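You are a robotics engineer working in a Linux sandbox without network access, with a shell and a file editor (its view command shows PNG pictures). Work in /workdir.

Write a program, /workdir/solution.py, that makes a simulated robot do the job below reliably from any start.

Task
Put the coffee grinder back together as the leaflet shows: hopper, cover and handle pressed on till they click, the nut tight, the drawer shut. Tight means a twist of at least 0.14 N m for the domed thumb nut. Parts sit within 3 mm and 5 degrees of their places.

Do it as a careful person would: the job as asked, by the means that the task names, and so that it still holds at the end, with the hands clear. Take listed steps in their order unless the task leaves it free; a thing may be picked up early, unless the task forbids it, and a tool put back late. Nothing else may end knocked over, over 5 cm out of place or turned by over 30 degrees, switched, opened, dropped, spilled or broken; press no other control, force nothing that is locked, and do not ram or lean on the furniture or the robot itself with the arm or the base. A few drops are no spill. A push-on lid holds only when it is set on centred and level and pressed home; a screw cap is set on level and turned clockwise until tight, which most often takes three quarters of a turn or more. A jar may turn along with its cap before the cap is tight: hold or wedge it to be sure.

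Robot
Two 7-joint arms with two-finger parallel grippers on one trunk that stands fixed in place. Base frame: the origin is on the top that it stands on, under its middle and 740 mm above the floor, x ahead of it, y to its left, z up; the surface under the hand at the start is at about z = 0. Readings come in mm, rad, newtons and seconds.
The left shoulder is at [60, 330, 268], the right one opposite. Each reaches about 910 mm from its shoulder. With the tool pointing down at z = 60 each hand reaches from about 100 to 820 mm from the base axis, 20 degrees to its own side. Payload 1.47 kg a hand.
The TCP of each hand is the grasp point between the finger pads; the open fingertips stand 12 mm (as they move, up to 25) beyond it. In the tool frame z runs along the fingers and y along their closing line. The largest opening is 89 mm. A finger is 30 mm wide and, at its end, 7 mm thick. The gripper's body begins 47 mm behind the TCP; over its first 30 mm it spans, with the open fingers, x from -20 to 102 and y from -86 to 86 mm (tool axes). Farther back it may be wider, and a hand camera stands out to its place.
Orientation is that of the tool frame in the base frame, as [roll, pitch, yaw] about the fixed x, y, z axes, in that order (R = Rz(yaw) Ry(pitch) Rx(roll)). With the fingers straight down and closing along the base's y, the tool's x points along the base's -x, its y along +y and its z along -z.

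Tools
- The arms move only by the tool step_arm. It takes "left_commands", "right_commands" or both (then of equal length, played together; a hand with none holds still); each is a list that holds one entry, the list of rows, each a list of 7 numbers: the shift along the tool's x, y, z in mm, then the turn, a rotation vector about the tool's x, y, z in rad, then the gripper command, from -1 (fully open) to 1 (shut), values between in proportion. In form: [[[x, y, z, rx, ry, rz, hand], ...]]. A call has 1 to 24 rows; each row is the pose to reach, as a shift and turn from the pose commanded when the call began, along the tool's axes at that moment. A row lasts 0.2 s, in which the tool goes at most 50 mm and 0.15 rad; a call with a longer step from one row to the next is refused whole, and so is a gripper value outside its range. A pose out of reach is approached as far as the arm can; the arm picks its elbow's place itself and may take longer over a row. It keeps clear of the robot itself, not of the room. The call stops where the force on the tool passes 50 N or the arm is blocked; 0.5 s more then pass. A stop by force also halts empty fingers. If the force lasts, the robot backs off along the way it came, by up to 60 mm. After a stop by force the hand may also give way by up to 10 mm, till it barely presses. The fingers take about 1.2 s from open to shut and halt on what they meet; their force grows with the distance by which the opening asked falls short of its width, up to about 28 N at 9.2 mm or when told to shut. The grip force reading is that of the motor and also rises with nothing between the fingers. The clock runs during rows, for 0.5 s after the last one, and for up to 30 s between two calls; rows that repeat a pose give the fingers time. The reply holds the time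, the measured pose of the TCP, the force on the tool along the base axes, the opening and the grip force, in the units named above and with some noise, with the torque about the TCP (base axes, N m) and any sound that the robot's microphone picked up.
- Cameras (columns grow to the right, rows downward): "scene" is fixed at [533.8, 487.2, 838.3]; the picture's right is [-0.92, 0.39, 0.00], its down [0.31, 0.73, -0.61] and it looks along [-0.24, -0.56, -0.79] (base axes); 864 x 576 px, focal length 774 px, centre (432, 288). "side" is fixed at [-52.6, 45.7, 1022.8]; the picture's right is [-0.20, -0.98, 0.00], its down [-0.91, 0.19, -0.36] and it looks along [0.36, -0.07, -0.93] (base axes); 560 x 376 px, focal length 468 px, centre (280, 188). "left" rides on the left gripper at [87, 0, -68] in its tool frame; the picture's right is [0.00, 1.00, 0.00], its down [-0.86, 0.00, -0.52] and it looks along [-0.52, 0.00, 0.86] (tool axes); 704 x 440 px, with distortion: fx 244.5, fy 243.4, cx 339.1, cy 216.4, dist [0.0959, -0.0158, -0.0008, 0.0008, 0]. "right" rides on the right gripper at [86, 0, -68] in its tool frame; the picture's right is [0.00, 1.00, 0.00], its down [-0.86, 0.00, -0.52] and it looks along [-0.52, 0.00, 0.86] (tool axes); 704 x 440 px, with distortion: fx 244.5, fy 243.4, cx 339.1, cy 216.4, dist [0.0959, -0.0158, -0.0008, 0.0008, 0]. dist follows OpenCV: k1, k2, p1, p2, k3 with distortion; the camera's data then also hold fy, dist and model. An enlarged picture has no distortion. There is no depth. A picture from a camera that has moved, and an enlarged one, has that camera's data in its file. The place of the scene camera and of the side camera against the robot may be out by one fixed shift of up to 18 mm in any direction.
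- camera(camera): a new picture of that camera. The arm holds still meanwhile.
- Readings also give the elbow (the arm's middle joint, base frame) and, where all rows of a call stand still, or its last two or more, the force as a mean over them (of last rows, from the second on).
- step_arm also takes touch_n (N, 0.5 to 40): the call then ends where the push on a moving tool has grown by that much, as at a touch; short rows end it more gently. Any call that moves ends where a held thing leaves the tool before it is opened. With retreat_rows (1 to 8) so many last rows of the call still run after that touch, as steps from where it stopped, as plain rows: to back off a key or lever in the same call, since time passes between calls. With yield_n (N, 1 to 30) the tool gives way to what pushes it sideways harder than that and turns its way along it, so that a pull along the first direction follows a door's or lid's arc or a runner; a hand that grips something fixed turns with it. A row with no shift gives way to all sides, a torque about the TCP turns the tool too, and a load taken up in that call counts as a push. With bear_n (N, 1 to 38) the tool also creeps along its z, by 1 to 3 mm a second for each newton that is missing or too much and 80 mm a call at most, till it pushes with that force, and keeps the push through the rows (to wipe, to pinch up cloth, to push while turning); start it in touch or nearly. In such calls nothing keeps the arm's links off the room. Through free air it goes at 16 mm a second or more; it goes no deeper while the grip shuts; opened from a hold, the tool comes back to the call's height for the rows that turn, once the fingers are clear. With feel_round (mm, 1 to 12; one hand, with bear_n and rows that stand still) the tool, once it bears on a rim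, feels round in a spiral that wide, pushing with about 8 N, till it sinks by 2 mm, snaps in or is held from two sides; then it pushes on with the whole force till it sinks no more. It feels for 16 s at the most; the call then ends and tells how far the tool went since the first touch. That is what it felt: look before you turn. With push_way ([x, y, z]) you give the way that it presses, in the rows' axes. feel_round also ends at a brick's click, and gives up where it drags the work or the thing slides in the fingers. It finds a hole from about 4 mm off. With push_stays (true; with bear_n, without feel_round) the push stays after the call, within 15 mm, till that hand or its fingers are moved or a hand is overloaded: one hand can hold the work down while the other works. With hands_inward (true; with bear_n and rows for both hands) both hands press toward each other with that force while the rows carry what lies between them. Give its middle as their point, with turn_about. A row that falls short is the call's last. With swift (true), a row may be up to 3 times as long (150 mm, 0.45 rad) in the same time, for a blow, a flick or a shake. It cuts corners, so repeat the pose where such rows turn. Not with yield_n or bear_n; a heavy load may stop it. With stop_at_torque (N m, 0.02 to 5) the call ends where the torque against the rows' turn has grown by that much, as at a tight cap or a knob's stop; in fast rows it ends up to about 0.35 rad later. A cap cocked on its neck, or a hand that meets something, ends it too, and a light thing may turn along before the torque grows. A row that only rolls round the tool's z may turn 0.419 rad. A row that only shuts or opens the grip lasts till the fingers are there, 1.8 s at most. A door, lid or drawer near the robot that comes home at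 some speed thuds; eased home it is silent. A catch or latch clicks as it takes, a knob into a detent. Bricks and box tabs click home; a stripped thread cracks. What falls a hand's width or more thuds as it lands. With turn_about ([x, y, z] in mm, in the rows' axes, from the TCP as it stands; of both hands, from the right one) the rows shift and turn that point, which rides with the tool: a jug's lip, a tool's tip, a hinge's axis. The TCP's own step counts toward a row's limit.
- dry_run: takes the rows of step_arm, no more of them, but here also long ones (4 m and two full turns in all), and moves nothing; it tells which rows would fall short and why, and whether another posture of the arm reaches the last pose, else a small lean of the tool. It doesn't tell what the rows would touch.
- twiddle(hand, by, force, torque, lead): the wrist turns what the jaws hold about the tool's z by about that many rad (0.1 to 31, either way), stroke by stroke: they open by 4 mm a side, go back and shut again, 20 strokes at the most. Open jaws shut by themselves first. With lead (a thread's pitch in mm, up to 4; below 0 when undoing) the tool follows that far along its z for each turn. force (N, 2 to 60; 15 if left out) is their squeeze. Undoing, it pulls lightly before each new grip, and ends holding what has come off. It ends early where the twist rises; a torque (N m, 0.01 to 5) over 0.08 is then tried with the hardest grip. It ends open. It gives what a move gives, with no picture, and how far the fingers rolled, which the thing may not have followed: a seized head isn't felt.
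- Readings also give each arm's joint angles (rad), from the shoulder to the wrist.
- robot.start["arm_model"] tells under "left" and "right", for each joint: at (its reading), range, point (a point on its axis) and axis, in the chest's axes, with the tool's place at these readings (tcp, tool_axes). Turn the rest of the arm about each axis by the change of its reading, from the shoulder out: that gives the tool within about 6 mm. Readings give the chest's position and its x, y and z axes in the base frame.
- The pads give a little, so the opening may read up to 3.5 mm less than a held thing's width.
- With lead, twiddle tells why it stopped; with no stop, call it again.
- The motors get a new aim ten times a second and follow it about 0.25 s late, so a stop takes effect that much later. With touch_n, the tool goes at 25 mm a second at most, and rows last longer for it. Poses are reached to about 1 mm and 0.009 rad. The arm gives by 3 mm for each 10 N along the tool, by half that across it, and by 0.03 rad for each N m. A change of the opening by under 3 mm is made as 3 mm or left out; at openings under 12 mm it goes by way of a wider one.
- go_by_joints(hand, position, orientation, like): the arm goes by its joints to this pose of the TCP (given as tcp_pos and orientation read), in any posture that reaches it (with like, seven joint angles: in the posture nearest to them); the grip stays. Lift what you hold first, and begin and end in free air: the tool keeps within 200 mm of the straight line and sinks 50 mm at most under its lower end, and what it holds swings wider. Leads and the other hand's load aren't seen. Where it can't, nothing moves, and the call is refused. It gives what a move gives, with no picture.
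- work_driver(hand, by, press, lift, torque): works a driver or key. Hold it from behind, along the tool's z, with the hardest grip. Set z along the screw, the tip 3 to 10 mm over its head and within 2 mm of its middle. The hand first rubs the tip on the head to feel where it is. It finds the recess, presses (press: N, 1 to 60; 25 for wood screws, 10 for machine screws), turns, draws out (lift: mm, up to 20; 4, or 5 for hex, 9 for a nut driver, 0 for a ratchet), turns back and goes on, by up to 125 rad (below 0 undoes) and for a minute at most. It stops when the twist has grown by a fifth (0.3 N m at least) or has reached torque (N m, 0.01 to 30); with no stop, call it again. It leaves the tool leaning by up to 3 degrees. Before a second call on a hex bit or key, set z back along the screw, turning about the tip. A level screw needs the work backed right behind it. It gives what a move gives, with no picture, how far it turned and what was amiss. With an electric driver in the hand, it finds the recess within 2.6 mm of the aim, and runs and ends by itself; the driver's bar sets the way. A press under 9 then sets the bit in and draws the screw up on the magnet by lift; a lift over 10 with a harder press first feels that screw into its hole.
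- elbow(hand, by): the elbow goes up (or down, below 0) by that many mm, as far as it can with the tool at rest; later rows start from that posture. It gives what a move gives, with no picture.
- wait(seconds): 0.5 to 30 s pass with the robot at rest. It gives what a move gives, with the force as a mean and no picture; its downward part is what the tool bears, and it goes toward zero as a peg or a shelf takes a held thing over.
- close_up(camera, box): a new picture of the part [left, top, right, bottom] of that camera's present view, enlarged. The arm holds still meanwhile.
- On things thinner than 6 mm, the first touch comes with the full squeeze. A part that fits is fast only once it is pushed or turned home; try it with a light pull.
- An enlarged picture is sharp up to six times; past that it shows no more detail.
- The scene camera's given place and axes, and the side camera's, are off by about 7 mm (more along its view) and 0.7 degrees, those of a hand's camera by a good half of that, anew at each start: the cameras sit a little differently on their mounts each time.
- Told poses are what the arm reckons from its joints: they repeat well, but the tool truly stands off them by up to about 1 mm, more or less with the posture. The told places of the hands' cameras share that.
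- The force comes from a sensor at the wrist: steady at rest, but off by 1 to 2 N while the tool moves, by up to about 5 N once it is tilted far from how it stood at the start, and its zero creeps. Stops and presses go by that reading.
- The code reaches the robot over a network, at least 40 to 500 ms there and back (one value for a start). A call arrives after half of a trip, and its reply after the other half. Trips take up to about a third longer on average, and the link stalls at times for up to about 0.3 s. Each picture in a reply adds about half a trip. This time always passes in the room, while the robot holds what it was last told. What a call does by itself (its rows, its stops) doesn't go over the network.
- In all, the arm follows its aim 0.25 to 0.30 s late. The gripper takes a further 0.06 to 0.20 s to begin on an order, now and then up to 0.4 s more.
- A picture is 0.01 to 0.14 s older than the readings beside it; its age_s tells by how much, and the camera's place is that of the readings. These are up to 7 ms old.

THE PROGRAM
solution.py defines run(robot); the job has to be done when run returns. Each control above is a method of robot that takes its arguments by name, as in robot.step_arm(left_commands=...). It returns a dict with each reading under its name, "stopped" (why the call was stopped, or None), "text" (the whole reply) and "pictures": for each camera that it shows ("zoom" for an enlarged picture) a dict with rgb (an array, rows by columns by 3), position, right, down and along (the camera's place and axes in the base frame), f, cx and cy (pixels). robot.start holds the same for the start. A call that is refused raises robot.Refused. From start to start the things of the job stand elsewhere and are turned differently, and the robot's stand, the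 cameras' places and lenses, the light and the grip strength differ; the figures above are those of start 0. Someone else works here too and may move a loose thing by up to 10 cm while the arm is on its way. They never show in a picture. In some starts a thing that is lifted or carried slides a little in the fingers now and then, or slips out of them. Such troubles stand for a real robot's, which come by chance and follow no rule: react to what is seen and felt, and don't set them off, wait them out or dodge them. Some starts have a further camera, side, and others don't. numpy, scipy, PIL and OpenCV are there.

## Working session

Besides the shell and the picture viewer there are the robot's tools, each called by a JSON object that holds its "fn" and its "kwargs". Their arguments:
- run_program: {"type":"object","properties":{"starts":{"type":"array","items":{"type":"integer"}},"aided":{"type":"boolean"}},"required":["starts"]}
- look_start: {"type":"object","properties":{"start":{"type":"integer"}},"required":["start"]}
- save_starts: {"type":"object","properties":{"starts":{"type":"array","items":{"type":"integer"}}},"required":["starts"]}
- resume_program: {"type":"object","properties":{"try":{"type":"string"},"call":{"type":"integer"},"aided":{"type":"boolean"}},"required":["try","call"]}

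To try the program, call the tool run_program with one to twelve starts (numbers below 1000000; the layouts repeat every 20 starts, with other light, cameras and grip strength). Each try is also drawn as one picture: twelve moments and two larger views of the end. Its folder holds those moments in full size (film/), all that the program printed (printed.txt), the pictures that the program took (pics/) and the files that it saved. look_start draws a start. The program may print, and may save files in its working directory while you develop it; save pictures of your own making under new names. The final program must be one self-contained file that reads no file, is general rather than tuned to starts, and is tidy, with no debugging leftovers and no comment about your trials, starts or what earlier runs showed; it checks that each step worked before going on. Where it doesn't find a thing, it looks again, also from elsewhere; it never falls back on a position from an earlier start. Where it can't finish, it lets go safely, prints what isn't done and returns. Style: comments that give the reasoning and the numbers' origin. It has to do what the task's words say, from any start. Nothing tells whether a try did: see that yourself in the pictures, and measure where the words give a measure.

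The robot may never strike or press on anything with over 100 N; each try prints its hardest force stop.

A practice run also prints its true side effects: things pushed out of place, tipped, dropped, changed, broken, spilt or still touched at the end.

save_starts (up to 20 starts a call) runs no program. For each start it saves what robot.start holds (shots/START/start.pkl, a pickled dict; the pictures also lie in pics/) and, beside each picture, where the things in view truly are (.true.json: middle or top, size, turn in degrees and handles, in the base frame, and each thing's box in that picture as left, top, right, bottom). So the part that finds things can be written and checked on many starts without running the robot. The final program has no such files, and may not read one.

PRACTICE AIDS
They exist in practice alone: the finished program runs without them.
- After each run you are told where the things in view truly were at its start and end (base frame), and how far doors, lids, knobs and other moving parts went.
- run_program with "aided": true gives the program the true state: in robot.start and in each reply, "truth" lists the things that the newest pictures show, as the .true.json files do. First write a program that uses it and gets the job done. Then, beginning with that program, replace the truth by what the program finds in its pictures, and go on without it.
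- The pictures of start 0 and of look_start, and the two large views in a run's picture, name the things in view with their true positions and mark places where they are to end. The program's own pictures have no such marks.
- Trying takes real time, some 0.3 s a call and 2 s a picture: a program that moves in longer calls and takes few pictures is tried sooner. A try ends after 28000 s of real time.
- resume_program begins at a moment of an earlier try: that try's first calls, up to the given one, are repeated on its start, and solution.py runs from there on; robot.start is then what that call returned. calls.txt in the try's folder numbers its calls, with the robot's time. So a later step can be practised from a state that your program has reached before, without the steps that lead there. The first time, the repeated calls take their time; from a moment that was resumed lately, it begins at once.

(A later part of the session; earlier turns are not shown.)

```bash
cd /workdir; cat dev/p4_motion.py
```

```text
# ============================================================================
# The arm, the room that it moves in, and its motions
# ============================================================================

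DOWN = np.diag([-1.0, 1.0, -1.0, 1.0])  # fingers straight down, closing along y
BOARD_TOP = 10.0
LINK_RADIUS = 68
# The right hand may begin beyond the bench's side wall. These joint angles lead it back under the rail,
# up behind its shoulder and forward over it. They were worked out from the room's model below, for the
# most room (30 mm or more) wherever the robot stands: the passage is too narrow to find by chance.
ROUND_THE_WALL = np.array([(-2.09, -0.48, -0.51, 2.42, 0.73, 1.60, 0.91), (-2.22, -0.44, -0.68, 1.75, -0.39, 2.60, 0.14),
                           (-1.36, -0.60, -0.49, 0.79, -0.96, 2.77, 2.12), (-0.82, -0.86, 0.11, 1.54, 0.46, 2.76, 1.55)])


class Trouble(Exception):
    """A step did not go as planned."""


class Knock(Trouble):
    """The arm met something where it expected free air."""


class NoRoom(Trouble):
    """The arm can't get to where it should."""


def easiest(options, cost):
    least, best = min([(math.inf, None)] + [(cost(option), option) for option in options], key=lambda pair: pair[0])
    if least == math.inf:
        raise NoRoom("there is no room for the hand")
    return best


class Chain:
    """One arm's kinematics, from the arm model in the start's readings."""

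    def __init__(self, start, side):
        model = start["arm_model"][side]
        chest = shift(start["chest position"])
        chest[:3, :3] = np.array(start["chest axes"]).T
        self.at, self.range = np.array(model["at"]), np.array(model["range"])
        self.points = apply(chest, model["point"])
        self.axes = np.array(model["axis"]) @ chest[:3, :3].T
        self.axes /= norm(self.axes)[:, None]
        tool = shift(model["tcp"])
        tool[:3, :3] = Rotation.from_matrix(np.array(model["tool_axes"]).T).as_matrix()
        self.tool = chest @ tool
        self.mirror = 1 if side == "right" else -1

    def forward(self, q):
        """The tool's pose, and a point on and the direction of each joint's axis."""
        R, p = np.eye(3), np.zeros(3)
        points, axes = np.empty((7, 3)), np.empty((7, 3))
        for i, angle in enumerate(q - self.at):
            points[i], axes[i] = R @ self.points[i] + p, R @ self.axes[i]
            R = R @ cv2.Rodrigues(self.axes[i] * angle)[0]
            p = points[i] - R @ self.points[i]
        T = shift(p)
        T[:3, :3] = R
        return T @ self.tool, points, axes

    def solve(self, T, seed=None):
        """Joint angles with the elbow up, as the arm itself holds it, or None. Poses near a
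        stretched arm, a straight wrist or the end of the last joint's range count as out of reach."""
        reach = T[:3, 3] - 247 * T[:3, 2] - self.points[1]
        if norm(reach) > 730:
            return None
        if seed is None:
            seed = np.array([self.mirror * math.atan2(reach[1], reach[0]), 0.3, 0.15, 1.6, 0, 1.3, 0])
            seed[6] = self.mirror * yaw_of(inv(self.forward(seed)[0]) @ T)
        q = np.array(seed, float)
        for _ in range(30):
            now, points, axes = self.forward(q)
            error = np.r_[T[:3, 3] - now[:3, 3], 200 * rotvec(T @ inv(now)), 100 * (0.15 - q[2])]
            if norm(error) < 0.5:
                q[6] = wrap(q[6])
                ok = 0.6 < q[3] < 3.08 and 0.2 < q[5] < 2.75 and abs(q[6]) < 2.85 and abs(q[4]) < 2.7
                return q if ok else None
            J = np.vstack([np.cross(axes, now[:3, 3] - points).T, 200 * axes.T, 100 * np.eye(7)[2]])
            step = np.linalg.solve(J.T @ J + 30 * np.eye(7), J.T @ error)
            q += step * min(1, 0.5 / np.abs(step).max())
        return None

    def droop(self, q):
        """How much higher the elbow could be held with the tool in the same pose."""
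        shoulder, elbow, wrist = self.forward(q)[1][1::2]
        line = (wrist - shoulder) / norm(wrist - shoulder)
        out = np.cross(line, np.cross(elbow - shoulder, line))
        return norm(out) * norm(line[:2]) - out[2]

    def links(self, q):
        """Centres of balls of LINK_RADIUS that hold the upper arm (the first three), the elbow, the
        forearm and the wrist (the last three). The forearm bulges outward at both its ends."""
        T, points, axes = self.forward(q)
        elbow, wrist, bend = points[3], points[4], points[6] - 97 * T[:3, 2]
        outward, middle = -self.mirror * axes[3], wrist - self.mirror * 200 * axes[4]
        return np.vstack([points[1] + np.outer((0.35, 0.6, 0.85), points[2] - points[1]),
                          elbow - 25 * outward, elbow + 60 * outward, spaced(elbow + 60 * outward, middle, 55),
                          spaced(middle, wrist - self.mirror * 35 * axes[5], 45), wrist, bend, (bend + points[6]) / 2])


def joint_line(a, b, step):
    """Joint angles from a to b, so close that no joint moves the hand by more than step mm."""
    n = math.ceil(max(np.abs(b - a) * [700, 700, 400, 500, 250, 250, 110]) / step + 1e-6)
    return [a + (b - a) * (i + 1) / n for i in range(n)]


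@functools.lru_cache(None)
def hand_cloud(gap):
    return np.vstack([box.surface(22) for box in PALM + fingers(gap)])


def hand_points(tool, gap):
    return apply(tool, hand_cloud(round(gap, 1)))


class Room:
    """What is known to be where. The furniture is given from the housing, which is wedged on
    its work board; all sizes are measured in the pictures and rounded outward."""

    BOARD = Box((-205, 95), (-235, 235), (-10, 0))
    BOARD_LINES = Shape([BOARD] + BATTENS, step=6)
    BOARD_EDGE = np.vstack([spaced(a, b, 2) for a, b in BOARD.lines() if a[2] == b[2] == 0])
    FURNITURE = [Box((-262, 400), (-425, -380), (-800, 960)),  # the bench's side wall
                 Box((285, 400), (-425, 650), (-10, 960)),     # its back wall
                 Box((-355, 400), (-425, 650), (945, 1050)),   # its roof
                 Box((-45, 200), (330, 560), (-10, 115)),      # laundry on its left end
                 Box((-675, 0), (-440, -410), (690, 1500)),    # a rail behind the side wall
                 Box((-1500, -850), (-1500, 650), (0, 1500)),  # the rest of the yard is left alone
                 Box((-1500, 400), (-1500, -820), (0, 1500))]
    TOWEL = Box((-350, -70), (-450, -410), (420, 715))         # it hangs from that rail
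    LEAFLET_FOOT, LEAFLET_SLOPE = 108.0, 0.70                  # x of its foot, and dx/dz
    # The robot's own camera post and feet, in the base frame.
    POST = [Box((-150, 100), (-45, 45), (0, 130)), Box((-150, 55), (-35, 35), (0, 900))]
    FEET = [Box((-10, 130), (260, 400), (0, 330)), Box((-10, 130), (-400, -260), (0, 330))]

    def __init__(self):
        self.bench = None  # the housing's place, without its slight turn
        self.things = {}   # name: (shape, pose)
        self.unseen = []   # the (shape, pose) of a part that is being searched for, as last known
        self.clicks = 0    # push fits that were heard to snap in, less those heard to pop out

    def listen(self, reply):
        heard = str(reply.get("heard"))
        self.clicks += heard.count("snap") + heard.count("click") - heard.count("pop")

    def ground(self, P):
        """The height of the board or of the bench's top under each point."""
        q = P[..., :2] - self.bench[:2, 3]
        on = np.all((q > self.BOARD.lo[:2]) & (q < self.BOARD.hi[:2]), -1)
        return self.bench[2, 3] - np.where(on, 0, BOARD_TOP)

    def to_furniture(self, P, clear_of_feet=slice(None)):
        distances = [box.distance(P) for box in self.POST] + [box.distance(P[clear_of_feet]) for box in self.FEET]
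        if self.bench is None:
            # Till the bench's place is known, the hand keeps to the space in front of the robot.
            distances += [620 - P[:, 0], 330 + P[:, 1]]
        else:
            q = apply(inv(self.bench), P)
            distances += [box.distance(q) for box in self.FURNITURE]
            leaflet = self.LEAFLET_FOOT + self.LEAFLET_SLOPE * (q[:, 2] + BOARD_TOP) - q[:, 0]
            distances.append(np.max([leaflet / math.hypot(1, self.LEAFLET_SLOPE), q[:, 1] - 190, -385 - q[:, 1]], 0))
        return min(d.min() for d in distances)

    def to_ground(self, P):
        if self.bench is None:
            return P[:, 2].min() - 150
        q = apply(inv(self.bench), P)
        return min(self.BOARD.distance(q).min(), q[:, 2].min() + BOARD_TOP)

    def to_towel(self, P):
        return math.inf if self.bench is None else self.TOWEL.distance(apply(inv(self.bench), P)).min()

    def fixed(self):
        """The (shape, pose)s whose long straight edges might be taken for a loose part's."""
        return [self.things["housing"], (self.BOARD_LINES, self.bench)]

    def others(self, *names):
        return [thing for name, thing in self.things.items() if name not in names]


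class Obstacles:
    """The room with some things and the other arm in it, ready for many questions of distance."""

    def __init__(self, room, things, other_hand=None):
        self.room = room
        far = np.array([[0, 0, -1e4]])
        clouds = [far] + [apply(T, shape.cloud) for shape, T in things]
        self.other_arm = self.other_hand = far
        if other_hand:
            self.other_arm = other_hand.chain.links(other_hand.q)
            self.other_hand = hand_points(other_hand.T, other_hand.gap)
            clouds.append(apply(other_hand.T, np.vstack([b.surface(8) for b in PALM + fingers(other_hand.gap)])))
        self.cloud = np.vstack(clouds)
        self.tree = cKDTree(self.cloud)

    def to_solids(self, P):
        """The distance of some points from the furniture and from the other arm."""
        return min(self.room.to_furniture(P), norm(P[:, None] - self.other_arm).min() - LINK_RADIUS)

    def to_things(self, tool, boxes):
        """The distance (up to 30) from boxes in the tool frame to the things."""
        P = apply(inv(tool), self.cloud)
        P = P[np.all((P > (-94, -120, -215)) & (P < (134, 120, 55)), 1)]
        least = 30
        for box in boxes:
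            near = P[np.all((P > box.lo - least) & (P < box.hi + least), 1)]
            if len(near):
                least = min(least, box.distance(near).min())
        return least

    def to_hand(self, tool, gap):
        return min(self.to_things(tool, fingers(gap) + PALM), self.to_solids(hand_points(tool, gap)))

    def to_load(self, P):
        return min(self.tree.query(P, distance_upper_bound=50)[0].min(), self.to_solids(P[::4]), 50)

    def to_links(self, centres):
        """The robot itself refuses to bring an arm within some 55 mm of the other hand."""
        return min(self.tree.query(centres, distance_upper_bound=120)[0].min(),
                   self.room.to_furniture(centres, slice(3, None)),
                   norm(centres[:, None] - self.other_hand).min() - 60,
                   norm(centres[:, None] - self.other_arm).min() - LINK_RADIUS) - LINK_RADIUS


class Hand:
    """One hand. Rows are reckoned from the measured pose, so that errors don't add up."""

    def __init__(self, robot, side, room):
        self.robot, self.side, self.room = robot, side, room
        self.chain = Chain(robot.start, side)
        self.other = None
        self.rng = np.random.default_rng(0)
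        self.asked_gap = WIDEST
        self.load = None  # the shape that it holds, and its pose in the tool frame
        self.read(robot.start)
        self.mount = Mount(inv(self.T) @ frame_of(robot.start["pictures"][side]))

    def obstacles(self, *skip):
        return Obstacles(self.room, self.room.others(*skip) + self.room.unseen, self.other)

    # ---- Motions along given lines

    def read(self, reply):
        self.T = shift(reply[self.side + "_tcp_pos"])
        self.T[:3, :3] = Rotation.from_euler("xyz", reply[self.side + "_orientation"]).as_matrix()
        self.q = np.array(reply[self.side + "_joint angles"])
        self.gap = reply[self.side + "_finger_gap"]
        self.force = np.array(reply[self.side + "_ft_force"])
        self.room.listen(reply)
        return reply

    def stopped(self, reply):
        """Takes in a reply, and tells why the move was stopped. A part that is lost is trouble."""
        why = self.read(reply)["stopped"]
        if why and "left the tool" in why and self.load:
            self.load = None
            raise Trouble("it slipped out of the fingers")
        return why

    def play(self, poses, touch=None, give_way=None):
        """Runs through the poses. With touch (N), tells whether such a push ended the move."""
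        options = {key: n for key, n in (("touch_n", touch), ("yield_n", give_way)) if n}
        grip = float(np.clip(1 - 2 * self.asked_gap / WIDEST, -1, 1))
        base = self.T
        for i in range(0, len(poses), 24):
            steps = [inv(base) @ T for T in poses[i:i + 24]]
            rows = [[*map(float, T[:3, 3]), *map(float, rotvec(T)), grip] for T in steps]
            why = self.stopped(self.robot.step_arm(**{self.side + "_commands": [rows]}, **options))
            base = base @ steps[-1]
            if why and "left the tool" in why:
                return self.line(poses[-1], 10, touch=touch)
            if why and not touch:
                raise (Knock if "force" in why else Trouble)(why)
            if why:
                return True
        return False

    def line(self, T, step=30.0, rest=1, touch=None):
        n = math.ceil(max(norm(T[:3, 3] - self.T[:3, 3]) / step, norm(rotvec(inv(self.T) @ T)) / 0.12, 1))
        return self.play([between(self.T, T, (i + 1) / n) for i in range(n)] + [T] * rest, touch)

    def settle(self, T, step=10.0):
        """The arm stops up to 1 mm off its aim; small further moves take that out."""
        for _ in range(4):
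            if norm(self.T[:3, 3] - T[:3, 3]) < 0.25 and norm(rotvec(inv(self.T) @ T)) < 0.004:
                break
            self.line(T, step)

    def set_gap(self, gap, give_way=None):
        self.asked_gap = float(np.clip(gap, 0, WIDEST))
        self.play([self.T] * (8 if give_way else 1), give_way=give_way)
        self.play([self.T] * 2)

    def resting_force(self):
        self.stopped(self.robot.wait(seconds=0.5))
        return self.force

    # ---- Motions through free air

    def clearance(self, obstacles, q):
        """How far the arm and its load are from things and furniture, from the ground and from the towel.
        That counts apart: an arm that starts out against it still has to keep off what is hard."""
        T, links = self.chain.forward(q)[0], self.chain.links(q)
        near = min(obstacles.to_hand(T, self.gap), obstacles.to_links(links))
        points = hand_points(T, self.gap)
        low = self.room.to_ground(points)
        soft = min(self.room.to_towel(points), self.room.to_towel(links) - LINK_RADIUS)
        if self.load:
            points = apply(T @ self.load[1], self.load[0].cloud[::3])
            near, low = min(near, obstacles.to_load(points)), min(low, self.room.to_ground(points))
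        return np.array([near, low, soft])

    def strain(self, tool, gap, obstacles, least=1.5):
        """A cost for a twisted wrist, a stretched elbow and lack of room at a pose; infinite if it
        can't be taken."""
        q = self.chain.solve(tool)
        if q is None or self.room.to_ground(hand_points(tool, gap)) < 0.3:
            return math.inf
        room = min(obstacles.to_hand(tool, gap), obstacles.to_links(self.chain.links(q)))
        cost = 0.15 * abs(q[6]) + abs(q[4]) + 2 * max(1.1 - q[3], 0)
        return cost + 6 / (room + 1) if room > least else math.inf

    @staticmethod
    def needed(q, margin, ends):
        """Near the ends of a way, the arm needs only as much room as the ends have."""
        return np.min([margin] + [room - 1.5 + 30 * np.abs(q - end).max() for end, room in ends], 0)

    def route(self, goal, obstacles):
        """Joint angles along a way to the goal that keeps clear of everything: straight in joint
        space if that will do, else over higher places at its ends or nearer the shoulder."""
        start = self.chain.solve(self.T, self.q)
        if start is None or np.abs(start - self.q).max() > 0.7:
            return None

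        def above(q):
            T = self.chain.forward(q)[0]
            inward = (self.chain.points[1] - T[:3, 3]) * [1, 1, 0]
            yield q
            for up, back in ((50, 0), (110, 0), (60, 60), (180, 0), (130, 70), (250, 0),
                             (220, 110), (120, 170), (230, 230)):
                via = self.chain.solve(shift(up * Z + back * inward / norm(inward)) @ T, q)
                if via is not None and abs(via[6] - q[6]) < 2:
                    yield via

        known = {}

        def clear(a, b, margin):
            key = a.tobytes(), b.tobytes(), margin
            if key not in known:
                steps = joint_line(a, b, 16)
                known[key] = all(np.all(self.clearance(obstacles, q) >= self.needed(q, margin, ends))
                                 for q in steps[2::4] + steps[::4] + steps[1::2])
            return known[key]

        ends = [(q, self.clearance(obstacles, q)) for q in (start, goal)]
        ways = [(start, a, b, goal) for a, b in itertools.product(above(start), above(goal))]
        ways.sort(key=lambda way: sum(len(joint_line(a, b, 5)) for a, b in zip(way, way[1:])))
        # Loose parts may be moved unseen, so ways that pass above all of them come first.
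        for margin in ((22, 65, 20), (10, 30, 10)):
            for way in ways:
                legs = [(a, b) for a, b in zip(way, way[1:]) if a is not b]
                if all(clear(a, b, margin) for a, b in legs):
                    return [q for a, b in legs for q in joint_line(a, b, 450)]
        return None

    def random_route(self, goal, obstacles):
        """A way found by growing random trees from both ends till they meet, then cut short.
        The wrist and the hand also keep clear of their own upper arm. The robot lifts an elbow that
        droops by much more than 45 mm, whatever is asked, so the way does without such postures."""
        rng, weight = self.rng, np.array([5, 5, 3, 4, 2, 2, 0.7])

        def room(q):
            T, links = self.chain.forward(q)[0], self.chain.links(q)
            wrist = np.vstack([links[-3:], apply(T, [-30 * Z, -110 * Z])])
            return np.r_[self.clearance(obstacles, q), links[:, 2].min() - LINK_RADIUS,
                         norm(wrist[:, None] - links[:4]).min() - 2 * LINK_RADIUS, -self.chain.droop(q) / 3]

        def advance(a, b):
            for q in joint_line(a, b, 22):
                if np.any(room(q) < self.needed(q, (20, 65, 20, 80, 20, -15), ends)):
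                    return a, False
                a = q
            return b, True

        def grow(tree, aim, most):
            nearest = int(norm((np.array([q for q, _ in tree]) - aim) * weight).argmin())
            a = tree[nearest][0]
            q, there = advance(a, a + (aim - a) * min(1, most / (norm((aim - a) * weight) + 1e-9)))
            if q is not a:
                tree.append((q, nearest))
            return there

        def branch(tree):
            i = len(tree) - 1
            while i is not None:
                q, i = tree[i]
                yield q

        ends = [(q, room(q)) for q in (self.q, goal)]
        if advance(self.q, goal)[1]:
            return joint_line(self.q, goal, 200)
        trees = [[(q, None)] for q, _ in ends]
        low, high = self.chain.range.T + [[0.12], [-0.12]]
        for attempt in range(6000):
            one, other = trees[::1 if attempt % 2 else -1]
            # Aims lie near the straight way, or near the tree itself, which lets it creep out of a corner.
            near = self.q + rng.random() * (goal - self.q) if rng.random() < 0.5 else one[rng.integers(len(one))][0]
            aim = near + 0.8 * rng.standard_normal(7)
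            grow(one, np.clip(aim, low, high), 3)
            if grow(other, one[-1][0], math.inf):
                way = list(branch(trees[0]))[::-1] + list(branch(trees[1]))[1:]
                for _ in range(60):
                    i, j = sorted(rng.integers(len(way), size=2))
                    if j > i + 1 and advance(way[i], way[j])[1]:
                        del way[i + 1:j]
                return [q for a, b in zip(way, way[1:]) for q in joint_line(a, b, 200)]
        return None

    def by_joints(self, q):
        T = self.chain.forward(q)[0]
        angles = Rotation.from_matrix(T[:3, :3]).as_euler("xyz")
        return self.stopped(self.robot.go_by_joints(
            hand=self.side, position=T[:3, 3].tolist(), orientation=angles.tolist(), like=q.tolist()))

    def swing_to(self, q):
        """One leg by the joints. Where the robot refuses that, rows follow the same way.
        A blocked arm goes back the way it came, so that it doesn't stay leaning on anything."""
        came_from = self.q
        try:
            why = self.by_joints(q)
        except self.robot.Refused:
            poses = [self.T]
            for via in joint_line(self.q, q, 25):
                pose = self.chain.forward(via)[0]
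                n = math.ceil(max(norm(pose[:3, 3] - poses[-1][:3, 3]) / 45,
                                  norm(rotvec(inv(pose) @ poses[-1])) / 0.14, 1))
                poses += [between(poses[-1], pose, (i + 1) / n) for i in range(n)]
            self.play(poses[1:] + [poses[-1]])
            return
        if why and "blocked" in why:
            self.by_joints(came_from)
        if why:
            raise (Knock if "force" in why or "blocked" in why else Trouble)(why)

    def go_to(self, goal):
        """Takes a posture. Where the elbow strays from the plan, the rest of the way is planned anew."""
        obstacles = self.obstacles()
        if goal is None or self.clearance(obstacles, goal).min() < 0:
            raise NoRoom("there is no room for the hand")
        for _ in range(8):
            way = self.route(goal, obstacles) or self.random_route(goal, obstacles)
            if not way:
                break
            for q in way:
                self.swing_to(q)
                if q is way[-1]:
                    return
                if norm(self.chain.links(q) - self.chain.links(self.q)).max() > 30:
                    break
        raise NoRoom("there is no free way for the arm")

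    def travel(self, T):
        """Goes to a pose through free air."""
        self.go_to(self.chain.solve(T))
        if 2 < norm(self.T[:3, 3] - T[:3, 3]) < 40 and self.line(T, 5, touch=8):
            raise Knock("the hand met something on its way")
        if norm(self.T[:3, 3] - T[:3, 3]) > 6:
            raise NoRoom("the arm fell short")

    def park(self):
        """The hand waits high up, pointing forward and down, with its camera on top."""
        beyond_wall = self.T[1, 3] < self.room.bench[1, 3] - 400
        if self.side == "right" and (beyond_wall or self.T[0, 3] < 0):
            for q in ROUND_THE_WALL[0 if beyond_wall else norm(ROUND_THE_WALL - self.q).argmin():]:
                self.go_to(q)
        wrist = shift(280, -280 * self.chain.mirror, 800)
        self.travel(wrist @ turn(-1.1 * Y) @ turn(math.pi * Z) @ DOWN @ shift(0, 0, 247))

    # ---- The hand's camera

    def look(self, point, half):
        """An enlarged picture of what lies within half mm of a point."""
        lens = self.robot.start["pictures"][self.side]
        p = apply(inv(self.T @ self.mount.true), point)
        p[2] = max(p[2], 30)
        size = np.array(lens["rgb"].shape[1::-1])
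        # Past six times an enlarged picture gains no detail.
        box = size / 2 * np.clip(half * lens["f"] * norm(p) / p[2] ** 2 / (size[1] / 2), 1 / 6, 1)
        centre = np.clip(p[:2] / p[2] * lens["f"] + (lens["cx"], lens["cy"]), box, size - box)
        reply = self.robot.close_up(camera=self.side, box=[int(v) for v in (*centre - box, *centre + box)])
        self.room.listen(reply)
        return View(reply["pictures"]["zoom"], self.mount, self.gap, point)

    def look_round(self, point, half, distance, count, steep=0.0, hidden_by=()):
        """Pictures of a point from several sides, with the point above the fingers in each. They
        are taken from at least this steeply above (sine), and past the things that could hide it."""
        options, obstacles = [], self.obstacles()
        targets = point + np.vstack([np.zeros(3), 0.25 * half * circle(6)])
        for yaw, (lean, off), far in itertools.product(
                np.arange(12) * math.pi / 6, ((0.5, 0.08), (0.25, 0.08), (0, 0.08), (0, 0.35), (-0.25, 0.08),
                                              (-0.25, 0.35), (-0.5, 0.35)), (1, 1.4)):
            T = turn(yaw * Z) @ DOWN @ turn(lean * Y)
            camera = T @ self.mount.true
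            back = camera[:3, :3] @ (math.sin(off) * Y - math.cos(off) * Z)
            eye = point + far * distance * back
            T[:3, 3] = eye - camera[:3, 3]
            q = self.chain.solve(T) if back[2] > steep else None
            if q is not None:
                hidden = np.any([np.zeros(len(targets))] + [shape.hides(apply(inv(P), targets), apply(inv(P), eye))
                                                            for shape, P in hidden_by], 0)
                options.append((10 * hidden.mean() + 6 * (far - 1), T, q, back))
        views, ways = [], []

        def cost(option):
            own, _, q, back = option
            alike = max([0] + [back @ way - 0.65 for way in ways])
            return own + 20 * alike + 0.5 * norm((q - self.q) * [2, 2, 0, 2, 1, 1, 0.6])

        while options and len(views) < count:
            options.sort(key=cost)
            _, T, q, back = options.pop(0)
            if np.all(self.clearance(obstacles, q) > (16, 50, 16)):
                try:
                    self.travel(T)
                except NoRoom:
                    continue
                views.append(self.look(point, half))
                ways.append(back)
        return views
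```

```bash
cd /workdir; cat dev/p7_job.py
```

```text
# ============================================================================
# The job, in the leaflet's order
# ============================================================================

# High up on the spindle the hand may lie level. So a small part that lies on its side needs no new grip.
LEVEL = 1.65


class Job(Handling):
    # The space that the drawer and the fingers round it pass through, from the housing.
    RUNWAY = Shape([Box((-195, -64), (-66, 66), (0, 50))], step=6)

    def __init__(self, robot):
        super().__init__(robot)
        self.holding_crank = False
        self.handle_clicked = False
        self.knocks = 0

    def in_place(self, name):
        """Hopper, cover and nut stand a little proud till they are pressed or turned home, and the
        loose crank sags. The handle goes round with the crank, so only its radius counts."""
        off = inv(self.home(name)) @ self.pose(name)
        aside = norm(off[:2, 3])
        if name == "handle":
            aside = abs(norm((self.pose(name)[:3, 3] - self.on_axis(0))[:2]) - CRANK_PIN) - 1.5
        proud = {"hopper": 1.5, "cover": 1.5, "nut": 5.5, "handle": 6}.get(name, 0)
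        return (aside < 3.5 and -2 < off[2, 3] < 2 + proud
                and tilt_of(off) < (0.14 if PARTS[name].shape.radius < SMALL or name == "crank" else 0.06))

    # ---- Getting ready

    def find_housing(self):
        for centre in np.array([(380, -70), (380, 110), (300, -190)]):
            views = self.hand.look_round(np.r_[centre, 50], 220, 430, 3, steep=0.76)
            survey = Survey(views, centre - 200, centre + 200)
            stances = [(turn(yaw * Z)[:3, :3], np.full(len(survey.xy), BOARD_TOP)) for yaw in (-0.1, 0, 0.1)]
            for _, T in survey.candidates(HOUSING, stances, [], 2):
                freedom = freedom_of([5 * X, 5 * Y, 0.5 * Z], [0.03 * Z], mount=(4.5, 0.012))
                match = fit(HOUSING, T, views, freedom, 14, finest=7)
                self.hand.mount.true = self.hand.mount.told
                if match.support > 0.8 * SURE:
                    self.set_bench(match.pose)
                    self.expect_spindle()
                    return
        raise Trouble("the housing can't be found")

    def set_bench(self, T):
        T[2, 3] = BOARD_TOP
        self.room.bench = shift(T[:3, 3])
        self.things.update(housing=(HOUSING, T), fixtures=(FIXTURES, self.room.bench))

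    def expect_spindle(self):
        """It is taken to stand in its holder, so that the arm keeps clear of it, till it is looked at."""
        self.note("spindle", self.room.bench @ shift(*HOLDER, 0) @ CRANK_WAY)
        self.seated.add("spindle")

    def calibrate(self):
        """Views of the housing from all sides show its pose and how the camera sits on its mount."""
        T = self.pose("housing")
        views = self.hand.look_round(apply(T, HOUSING.middle), 90, 240, 6, steep=0.5)
        for reach in (14, 6, 3):
            k = reach / 14
            freedom = freedom_of([3 * k * X, 3 * k * Y, 0.15 * Z], [0.02 * k * Z], (4 * k + 0.5, 0.01 * k + 0.002))
            match = fit(HOUSING, T, views, freedom, reach, self.room.others("housing", "fixtures"))
            T = match.pose
        if match.support < SURE:
            self.hand.mount.true = self.hand.mount.told
            raise Trouble("the housing is not seen clearly")
        return T

    def get_ready(self):
        """The right hand first rises out of the view, unless it is beyond the side wall anyway."""
        if np.all(self.helper.T[:2, 3] > (150, -480)) and self.helper.T[2, 3] < 500:
            self.helper.line(shift(280, -280, 560) @ DOWN, 40)
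        self.find_housing()
        self.helper.park()
        self.set_bench(self.calibrate())
        self.expect_spindle()
        self.take_stock()

    def see_housing(self):
        """It has 1.5 mm of play between its battens, and the board may slide. What is built in goes along."""
        T = self.pose("housing")
        views = self.hand.look_round(apply(T, 70 * Z), 85, 220, 3, steep=0.5)
        match = fit(HOUSING, T, views, freedom_of([3 * X, 3 * Y, 0.4 * Z], [0.015 * Z]), 9, self.room.others("housing"))
        if match.support > SURE:
            self.set_bench(match.pose)
            for name in self.seated & set(self.things):
                self.note(name, match.pose @ inv(T) @ self.pose(name))

    def see_spindle(self):
        """It leans about its foot till the cover holds it, and its square may have turned. Once the
        crank is on, neither matters, and the nut may hide its tip."""
        self.see_housing()
        others = self.room.others("spindle")
        start = self.pose("housing") @ shift(0, 0, 53) @ turn(yaw_of(self.pose("spindle")) * Z)
        views = self.hand.look_round(apply(start, 130 * Z), 35, 170, 3, steep=0.5)
        leans = np.array([np.r_[np.cross(w, SPINDLE.middle), w, np.zeros(6)] for w in (X, Y)]).T
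        rest = freedom_of([0.3 * X, 0.3 * Y, 0.7 * Z], [0.15 * Z])
        lean, reach = (0.007, 4) if "cover" in self.seated else (0.035, 12)
        T = fit(SPINDLE, start, views, np.hstack([lean * leans, rest]), reach, others).pose
        best = max((fit(SPINDLE, T @ turn(yaw * Z), views, np.hstack([0.005 * leans, rest]), 2, others)
                    for yaw in np.arange(-3, 3) * math.pi / 12), key=lambda match: match.support)
        if best.support > 0.75 * SURE:
            self.note("spindle", best.pose)
        elif "crank" not in self.seated:
            raise Trouble("the spindle is not seen")

    # ---- The right hand brings over what the left one can't get at

    def move_aside(self, name, goal_for=None):
        try:
            super().move_aside(name, goal_for)
        except NoRoom:
            if self.held:
                raise
            self.work_with("right")
            self.calibrate()
            self.locate(name)
            super().move_aside(name)
            self.work_with("left")
            self.locate(name)

    def work_with(self, side):
        if self.hand.side != side:
            self.hand, self.helper = self.helper, self.hand
            self.helper.park()

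    # ---- The drawer

    def fit_drawer(self):
        self.keep_free = [(self.RUNWAY, self.room.bench)]
        self.locate("drawer")
        if not self.drawer_entered():
            self.clear_runway()
            self.enter_drawer()
            self.locate("drawer")
            if not self.drawer_entered():
                raise Trouble("the drawer is not in its opening")
        self.shut_drawer()
        self.keep_free = []

    def drawer_entered(self):
        off = inv(self.home("drawer")) @ self.pose("drawer")
        return off[0, 3] > -80 and norm(off[1:3, 3]) < 8 and norm(rotvec(off)) < 0.15

    def clear_runway(self):
        def in_the_way(name):
            points = apply(inv(self.room.bench) @ self.pose(name), PARTS[name].shape.cloud)
            return self.RUNWAY.distance(points[points[:, 2] > 5]).min(initial=1) < 0

        for name in sorted(PARTS, key=lambda name: -PARTS[name].shape.cloud[:, 2].max()):
            if name != "drawer" and name in self.things and in_the_way(name):
                self.locate(name)
                if in_the_way(name):
                    self.move_aside(name)

    def enter_drawer(self):
        """The opening has only about 1 mm of play in height, so the drawer's far end first feels for
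        the sill that juts out 10 mm under it. The fingers leave room to push it 37 mm in."""
        hand, obstacles = self.hand, self.hand.obstacles("drawer")
        start, end = (self.home("drawer") @ shift(x, 0, -1) for x in (-97.5, -56))

        def goal_for(grip):
            strain = sum(self.strain_along(T @ grip.pose, grip, (0, HOVER), obstacles) for T in (start, end))
            return end if grip.lean < 0.65 and strain < math.inf else None

        self.fetch("drawer", goal_for)
        hand.travel(shift(-10, 0, 25) @ start @ inv(hand.load[1]))
        self.check_load()
        tool = start @ inv(hand.load[1])
        hand.settle(shift(-10, 0, 8) @ tool, 5)
        zero = hand.resting_force()
        if hand.line(shift(8 * Z) @ tool, 2, touch=3):
            raise Trouble("something stands before the housing")
        hand.line(shift(-6 * Z) @ tool, 0.7, touch=1.5)
        # The arm gives by 0.3 mm a newton, and the drawer's far end by as much again.
        lift = 0.6 * max((hand.resting_force() - zero)[2], 0) + 0.3 + (hand.T - tool)[2, 3]
        if abs(lift) > 4.5:
            raise Trouble("the drawer does not find its sill")
        self.feed(shift(lift * Z) @ start, shift(-3, 0, lift) @ end, zero, 0.8, seat=6, touch=4)
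        self.release(seated=True)

    def shut_drawer(self):
        """The fingers' corners push on the front panel, on both sides of its knob."""
        hand, housing = self.hand, self.pose("housing")

        def tool(x):
            return housing @ shift(x - 58, 0, 28) @ DOWN @ turn(-0.25 * Y) @ shift(15, 0, -tip_z(30))

        out = (inv(self.home("drawer")) @ self.pose("drawer"))[0, 3]
        self.go_over(tool(out - 10), 30)
        if hand.line(tool(out - 10), 5, touch=6):
            raise Trouble("the fingers met something before the drawer")
        for force in (5, 9):
            hand.line(tool(-7), 4, touch=force)
            hand.line(tool(5), 1.2, touch=force)
            if (inv(tool(0)) @ hand.T)[0, 3] < 1:
                break
        hand.line(shift(-14 * X) @ hand.T, 7)
        self.note("drawer", self.home("drawer"))
        self.rise()
        self.see_housing()
        self.locate("drawer")
        if not self.drawer_entered() or (inv(self.home("drawer")) @ self.pose("drawer"))[0, 3] < -2.3:
            raise Trouble("the drawer is not shut")

    # ---- The parts that go in from above

    def lower_in(self, name, top, seat, play, short, most_lean=0.65, yaws=YAWS, yaw_cost=0.0):
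        """Sets a part in. It begins just over the point top, and its underside ends at the pose seat, or
        up to short mm above it: half the way to the lowest ledge on which it could catch."""
        hand, obstacles = self.hand, self.hand.obstacles(name)
        rise = top[2] - seat[2, 3]

        def goal_for(grip):
            if grip.lean < most_lean:
                costs = [yaw_cost * abs(yaw) + self.strain_along(seat @ turn(yaw * Z) @ grip.pose, grip,
                                                                 (0, rise + 22, rise / 2), obstacles) for yaw in yaws]
                if min(costs) < math.inf:
                    return seat @ turn(yaws[np.argmin(costs)] * Z)
            return None

        end = self.fetch(name, goal_for)
        start = shift(top + 4 * Z - end[:3, 3]) @ end
        hand.travel(shift(18 * Z) @ start @ inv(hand.load[1]))
        self.check_load()
        self.feed(start, end, hand.resting_force(), play, short)
        return end

    def confirm(self, name):
        self.release(seated=True)
        self.locate(name)
        if not self.in_place(name):
            raise Trouble(f"the {name} does not sit in its place")

    def still_loose(self, name):
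        self.locate(name)
        if self.in_place(name):
            self.seated.add(name)
        return not self.in_place(name)

    def on_axis(self, height):
        return apply(self.pose("housing"), height * Z)

    def on_spindle(self, height):
        """The level pose on the leaning spindle at this height over the housing's foot."""
        T = self.pose("spindle")
        return shift(*apply(T, (height - 53) * Z)[:2], self.on_axis(height)[2]) @ turn(yaw_of(T) * Z)

    def spindle_tip(self):
        return self.on_spindle(53 + SPINDLE_TIP)[:3, 3]

    def fit_ring(self):
        if self.still_loose("ring"):
            self.lower_in("ring", self.on_axis(95), self.home("ring"), 1.5, 6)
            self.confirm("ring")

    def fit_spindle(self):
        """It keeps the turn that it has in its holder, which suits the crank's direction."""
        if self.still_loose("spindle"):
            self.lower_in("spindle", self.on_axis(105), self.home("spindle"), 1.2, 4, 1.05, yaw_cost=3)
            self.confirm("spindle")

    def fit_hopper(self):
        if self.still_loose("hopper"):
            self.room.clicks = 0
            self.lower_in("hopper", self.on_axis(53 + SPINDLE_TIP), self.home("hopper") @ shift(0, 0, 1.3), 1.5, 4, 0.85)
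            self.confirm("hopper")
        # It clicks only under a centred push, and the spindle stands in its middle: so the hand lies
        # level, with a finger on each side of the rim.
        rim = self.home("hopper") @ shift(0, 0, 44.4)
        self.press("hopper", 82, [rim @ turn(yaw * Z) @ DOWN @ turn((math.pi / 2 - 0.025) * Y)
                                  @ shift(15, 0, 6 - tip_z(82)) for yaw in YAWS], 2.5, clicks=1)

    def fit_cover(self):
        """It is threaded on the spindle wherever that leans, and brings it upright on the way down."""
        if self.still_loose("cover"):
            self.see_spindle()
            self.lower_in("cover", self.spindle_tip(), self.home("cover") @ shift(0, 0, 1.2), 0.9, 2.2)
            self.confirm("cover")
        self.see_spindle()
        knob = self.on_spindle(131 + 1.2 + 37)
        self.press("cover", 14, [knob @ turn(yaw * Z) @ DOWN @ shift(0, 0, -tip_z(14)) for yaw in YAWS],
                   1.5, clicks=2)

    def thread_on(self, name):
        if self.still_loose(name):
            self.see_spindle()
            self.lower_in(name, self.spindle_tip(), self.on_spindle(PARTS[name].home[2, 3]), 0.9, 2.8, LEVEL)
            self.confirm(name)

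    def fit_crank(self):
        """It goes on as the square stands, and is then turned, with the spindle, to its direction."""
        if self.still_loose("crank"):
            self.see_spindle()
            seat = self.on_spindle(PARTS["crank"].home[2, 3])
            off = wrap(4 * yaw_of(inv(seat) @ self.home("crank"))) / 4
            seat = shift(seat[:3, 3]) @ turn((yaw_of(self.home("crank")) - off) * Z)
            self.lower_in("crank", self.spindle_tip(), seat, 0.7, 2.5, yaws=[0])
            tool = shift(0.8 * Z) @ self.hand.T
            self.hand.play([about(seat[:3, 3], share * off * Z) @ tool for share in np.linspace(0, 1, 12)])
            self.confirm("crank")

    def press(self, name, gap, tools, step, clicks):
        """Pushes straight down from the best of these touching poses till so many fits have clicked. The
        hand gives way sideways, and stays under 38 N: the task puts push fits at up to about 35."""
        if self.room.clicks >= clicks:
            return
        hand, obstacles = self.hand, self.hand.obstacles(name)
        tool = easiest(tools, lambda T: sum(hand.strain(shift(h * Z) @ T, gap, obstacles) for h in (-2, 15, HOVER, 75)))
        self.go_over(tool, gap, 75)
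        if hand.line(shift(5 * Z) @ tool, 5, touch=5):
            raise Trouble(f"the fingers met something over the {name}")
        hand.settle(shift(5 * Z) @ tool)
        zero, moved = hand.resting_force(), np.zeros(3)
        hand.line(shift(-8 * Z) @ tool, 1.2, touch=3)
        push = hand.resting_force() - zero
        while self.room.clicks < clicks and push[2] < 37 and moved[2] > -25:
            move = np.r_[np.clip(push[:2] / 4, -0.6, 0.6), -min(step, max(0.6, (38 - push[2]) / 5))]
            hand.line(shift(move) @ hand.T, rest=2)
            moved, push = moved + move, hand.force - zero
        hand.line(shift(4 * Z - moved) @ hand.T, 6)
        self.rise()
        self.locate(name)
        if self.room.clicks < clicks or not self.in_place(name):
            raise Trouble(f"the {name} has not clicked home")

    # ---- The nut and the handle

    def fit_nut(self):
        if self.still_loose("nut"):
            self.see_spindle()
            self.lower_in("nut", self.spindle_tip(), self.on_spindle(199), 0.8, 3, LEVEL)
            self.confirm("nut")
        self.hold_crank()
        self.tighten()
        self.free_crank()
        self.locate("nut")
        if (inv(self.home("nut")) @ self.pose("nut"))[2, 3] > 2:
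            raise Trouble("the nut is not down on the crank")

    def hold_crank(self):
        """The spindle would turn along with the nut, so the right hand straddles the crank's end,
        loosely, so that the nut can draw the crank level. It leans far back to stay under the left
        hand's camera, and a little aside to keep its wrist off the wall."""
        helper, hub = self.helper, self.on_spindle(180.2)[:3, 3]
        self.locate("crank")
        self.hand.travel(shift(hub + (-40, 170, 110)) @ DOWN)
        straddle = shift(75, 0.5, 2) @ turn((math.pi - 0.45) * Z) @ DOWN @ turn(-1.0 * Y) @ shift(0, 0, -tip_z(21))
        yaws = np.linspace(yaw_of(self.pose("crank")), yaw_of(self.home("crank")), 8)
        tools = [shift(hub) @ turn(yaw * Z) @ straddle for yaw in yaws]
        if helper.gap > 60:
            helper.set_gap(50)
        helper.travel(shift(HOVER * Z) @ tools[0])
        self.holding_crank = True
        if helper.line(tools[0], 4, touch=4):
            raise Trouble("the right hand met the crank")
        helper.settle(tools[0])
        helper.set_gap(21)
        helper.play(tools)
        self.note("crank", shift(hub) @ turn(yaws[-1] * Z))

    def free_crank(self):
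        if self.holding_crank:
            self.helper.set_gap(50)
            self.helper.line(shift(HOVER * Z) @ self.helper.T, 12)
            self.holding_crank = False
            self.helper.park()

    def tighten(self):
        """Some six turns of 0.8 mm. The nut is tried at 0.2 N m, well over the 0.14 that are asked.
        The strokes begin with the camera on the side away from the right hand."""
        hand, nut = self.hand, self.on_spindle((inv(self.pose("housing")) @ self.pose("nut"))[2, 3])
        tool = shift(nut[:3, 3] + 2.5 * Z) @ turn(-math.pi / 2 * Z) @ DOWN @ shift(0, 0, -tip_z(21.6))
        tool = next((T for T in (tool @ turn(0.2 * i * Z) for i in range(8)) if hand.chain.solve(T) is not None), tool)
        self.go_over(tool, 34)
        if hand.line(tool, 4, touch=5):
            raise Trouble("the fingers met the nut")
        twists = []
        while len(twists) < 8 and sum(twist > 0.16 for twist in twists) < 2:
            hand.settle(shift(*tool[:2, 3] - hand.T[:2, 3], 0) @ hand.T)
            why = hand.stopped(self.robot.twiddle(hand="left", by=31, force=15, torque=0.2, lead=0.8)) or ""
            slip = re.search(r"([0-9.]+) N m", why)
            twists.append(0.2 if "torque asked for" in why else float(slip[1]) if slip else 0)
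        hand.set_gap(40)
        self.rise()
        if max(twists) < 0.16:
            raise Trouble("the nut does not get tight")

    def fit_handle(self):
        if self.still_loose("handle"):
            self.handle_clicked = False
            self.locate("crank")
            pin = self.pose("crank") @ shift(CRANK_PIN, 0, 7)
            self.lower_in("handle", apply(pin, 17 * Z), shift(pin[:3, 3]), 0.8, 6, LEVEL)
            self.confirm("handle")
        if not self.handle_clicked:
            self.pinch_handle()
        self.aim_crank()

    def pinch_handle(self):
        """A push so far off the axis would lever the hopper off the housing. So the hand lies level,
        comes in from the side, and pinches the handle and the crank's end together, 42 mm in all."""
        hand, obstacles = self.hand, self.hand.obstacles()
        middle = shift(*self.pose("handle")[:2, 3], self.home("crank")[2, 3] + 21.3)
        tools = [middle @ turn(yaw * Z) @ DOWN @ turn(math.pi / 2 * X) @ shift(0, 0, 13 - tip_z(42))
                 for yaw in np.arange(0.8, 2.2, 0.1)]
        ways = [(T, shift(48 * way) @ T) for T in tools if hand.strain(T, 62, obstacles) < math.inf
                for way in circle(16)]
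        tool, beside = easiest(ways, lambda way: sum(hand.strain(between(*way, share), 62, obstacles, 1.5 + 8 * share)
                                                     for share in (0, 0.3, 0.6, 1)))
        hand.set_gap(62)
        hand.travel(beside)
        hand.settle(beside)
        try:
            if hand.line(tool, 5, touch=4):
                raise Trouble("the fingers met the crank")
            hand.settle(tool)
            for gap in (47, 41, 38, 0):
                before = self.room.clicks
                hand.set_gap(gap, give_way=2)
                if self.room.clicks > before:
                    self.handle_clicked = True
                    break
        finally:
            hand.set_gap(62)
            hand.line(beside, 12)
        self.locate("handle")
        if not self.handle_clicked or not self.in_place("handle"):
            raise Trouble("the handle has not clicked home")

    def aim_crank(self):
        """Tightening drags the crank round by a few degrees. The fingers straddle the handle (29 mm)
        loosely and lead it back to the leaflet's direction. They go on by 0.013 rad, which is their
        1 mm of play, and also by what the last try fell short."""
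        hand, further = self.hand, 0
        for done in itertools.count():
            x, y = (inv(self.pose("housing") @ CRANK_WAY) @ self.pose("handle"))[:2, 3]
            if x > 0 and abs(y) < (1 if done < 3 else 2):
                return
            if done == 3:
                raise Trouble("the crank does not stay in its direction")
            if done:
                further = np.clip(further - y / CRANK_PIN, -0.03, 0.03)
            obstacles = hand.obstacles("handle")
            arcs = [[about(self.on_axis(0), angle * Z) @ self.home("handle") @ shift(0, 0, 17)
                     @ turn(yaw * Z) @ DOWN @ turn(lean * Y) @ shift(0, 0, -tip_z(31))
                     for angle in np.linspace(math.atan2(y, x), further - 0.013 * np.sign(y), 20)]
                    for yaw in np.add.outer((0, math.pi), (0, -0.3, 0.3)).ravel() for lean in (0, -0.3, 0.3)]
            arc = easiest(arcs, lambda arc: sum(hand.strain(shift(h * Z) @ T, 45, obstacles)
                                                for T in (arc[0], arc[-1]) for h in (0, HOVER)))
            self.go_over(arc[0], 45)
            if hand.line(arc[0], 4, touch=4):
                raise Trouble("the fingers met the handle")
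            hand.set_gap(31)
            hand.play(arc)
            hand.settle(arc[-1])
            hand.set_gap(45)
            self.note("crank", self.home("crank"))
            self.note("handle", self.home("handle"))
            self.rise()
            self.locate("handle")

    # ---- The whole

    def finish(self):
        """Should the hopper or the cover have popped out since, a push on the cover's dome, with a
        finger on each side of the collar, seats both again."""
        dome = self.home("cover") @ shift(0, 0, 22.6)
        self.press("cover", 44, [dome @ turn(yaw * Z) @ DOWN @ shift(0, 0, -tip_z(44)) for yaw in YAWS], 1.5, clicks=3)
        self.hand.travel(shift(self.on_axis(380) + (-60, 200, 0)) @ DOWN)

    def attempt(self, step):
        """Tries a step till it works. A step begins by looking, so it goes on from how things are.
        After a knock all loose parts are looked for anew; the third knock ends the job."""
        lost_track = False
        for _ in range(6):
            try:
                if lost_track:
                    self.take_stock()
                step()
                return True
            except Exception as trouble:  # also a refused call, or a fit that breaks down
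                print("Trying again:", trouble)
                lost_track = isinstance(trouble, Knock) and self.room.bench is not None
                self.knocks += isinstance(trouble, Knock)
            self.make_safe()
            if self.knocks > 2:
                break
        return False

    def make_safe(self):
        for action in (self.recover, self.recover, lambda: self.work_with("left"), self.free_crank):
            try:
                action()
            except Exception as trouble:
                print("While making safe:", trouble)

    def steps(self):
        return [("finding the grinder", self.get_ready), ("drawer", self.fit_drawer), ("burr ring", self.fit_ring),
                ("spindle", self.fit_spindle), ("hopper", self.fit_hopper), ("cover", self.fit_cover),
                ("collar", lambda: self.thread_on("collar")), ("washer", lambda: self.thread_on("washer")),
                ("crank", self.fit_crank), ("nut", self.fit_nut), ("handle", self.fit_handle),
                ("last check", self.finish)]


def run(robot):
    job = Job(robot)
    steps = job.steps()
    for i, (name, step) in enumerate(steps):
        if not job.attempt(step):
            print("Not done:", ", ".join(name for name, _ in steps[i:]))
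            return
        print("Done:", name)
```

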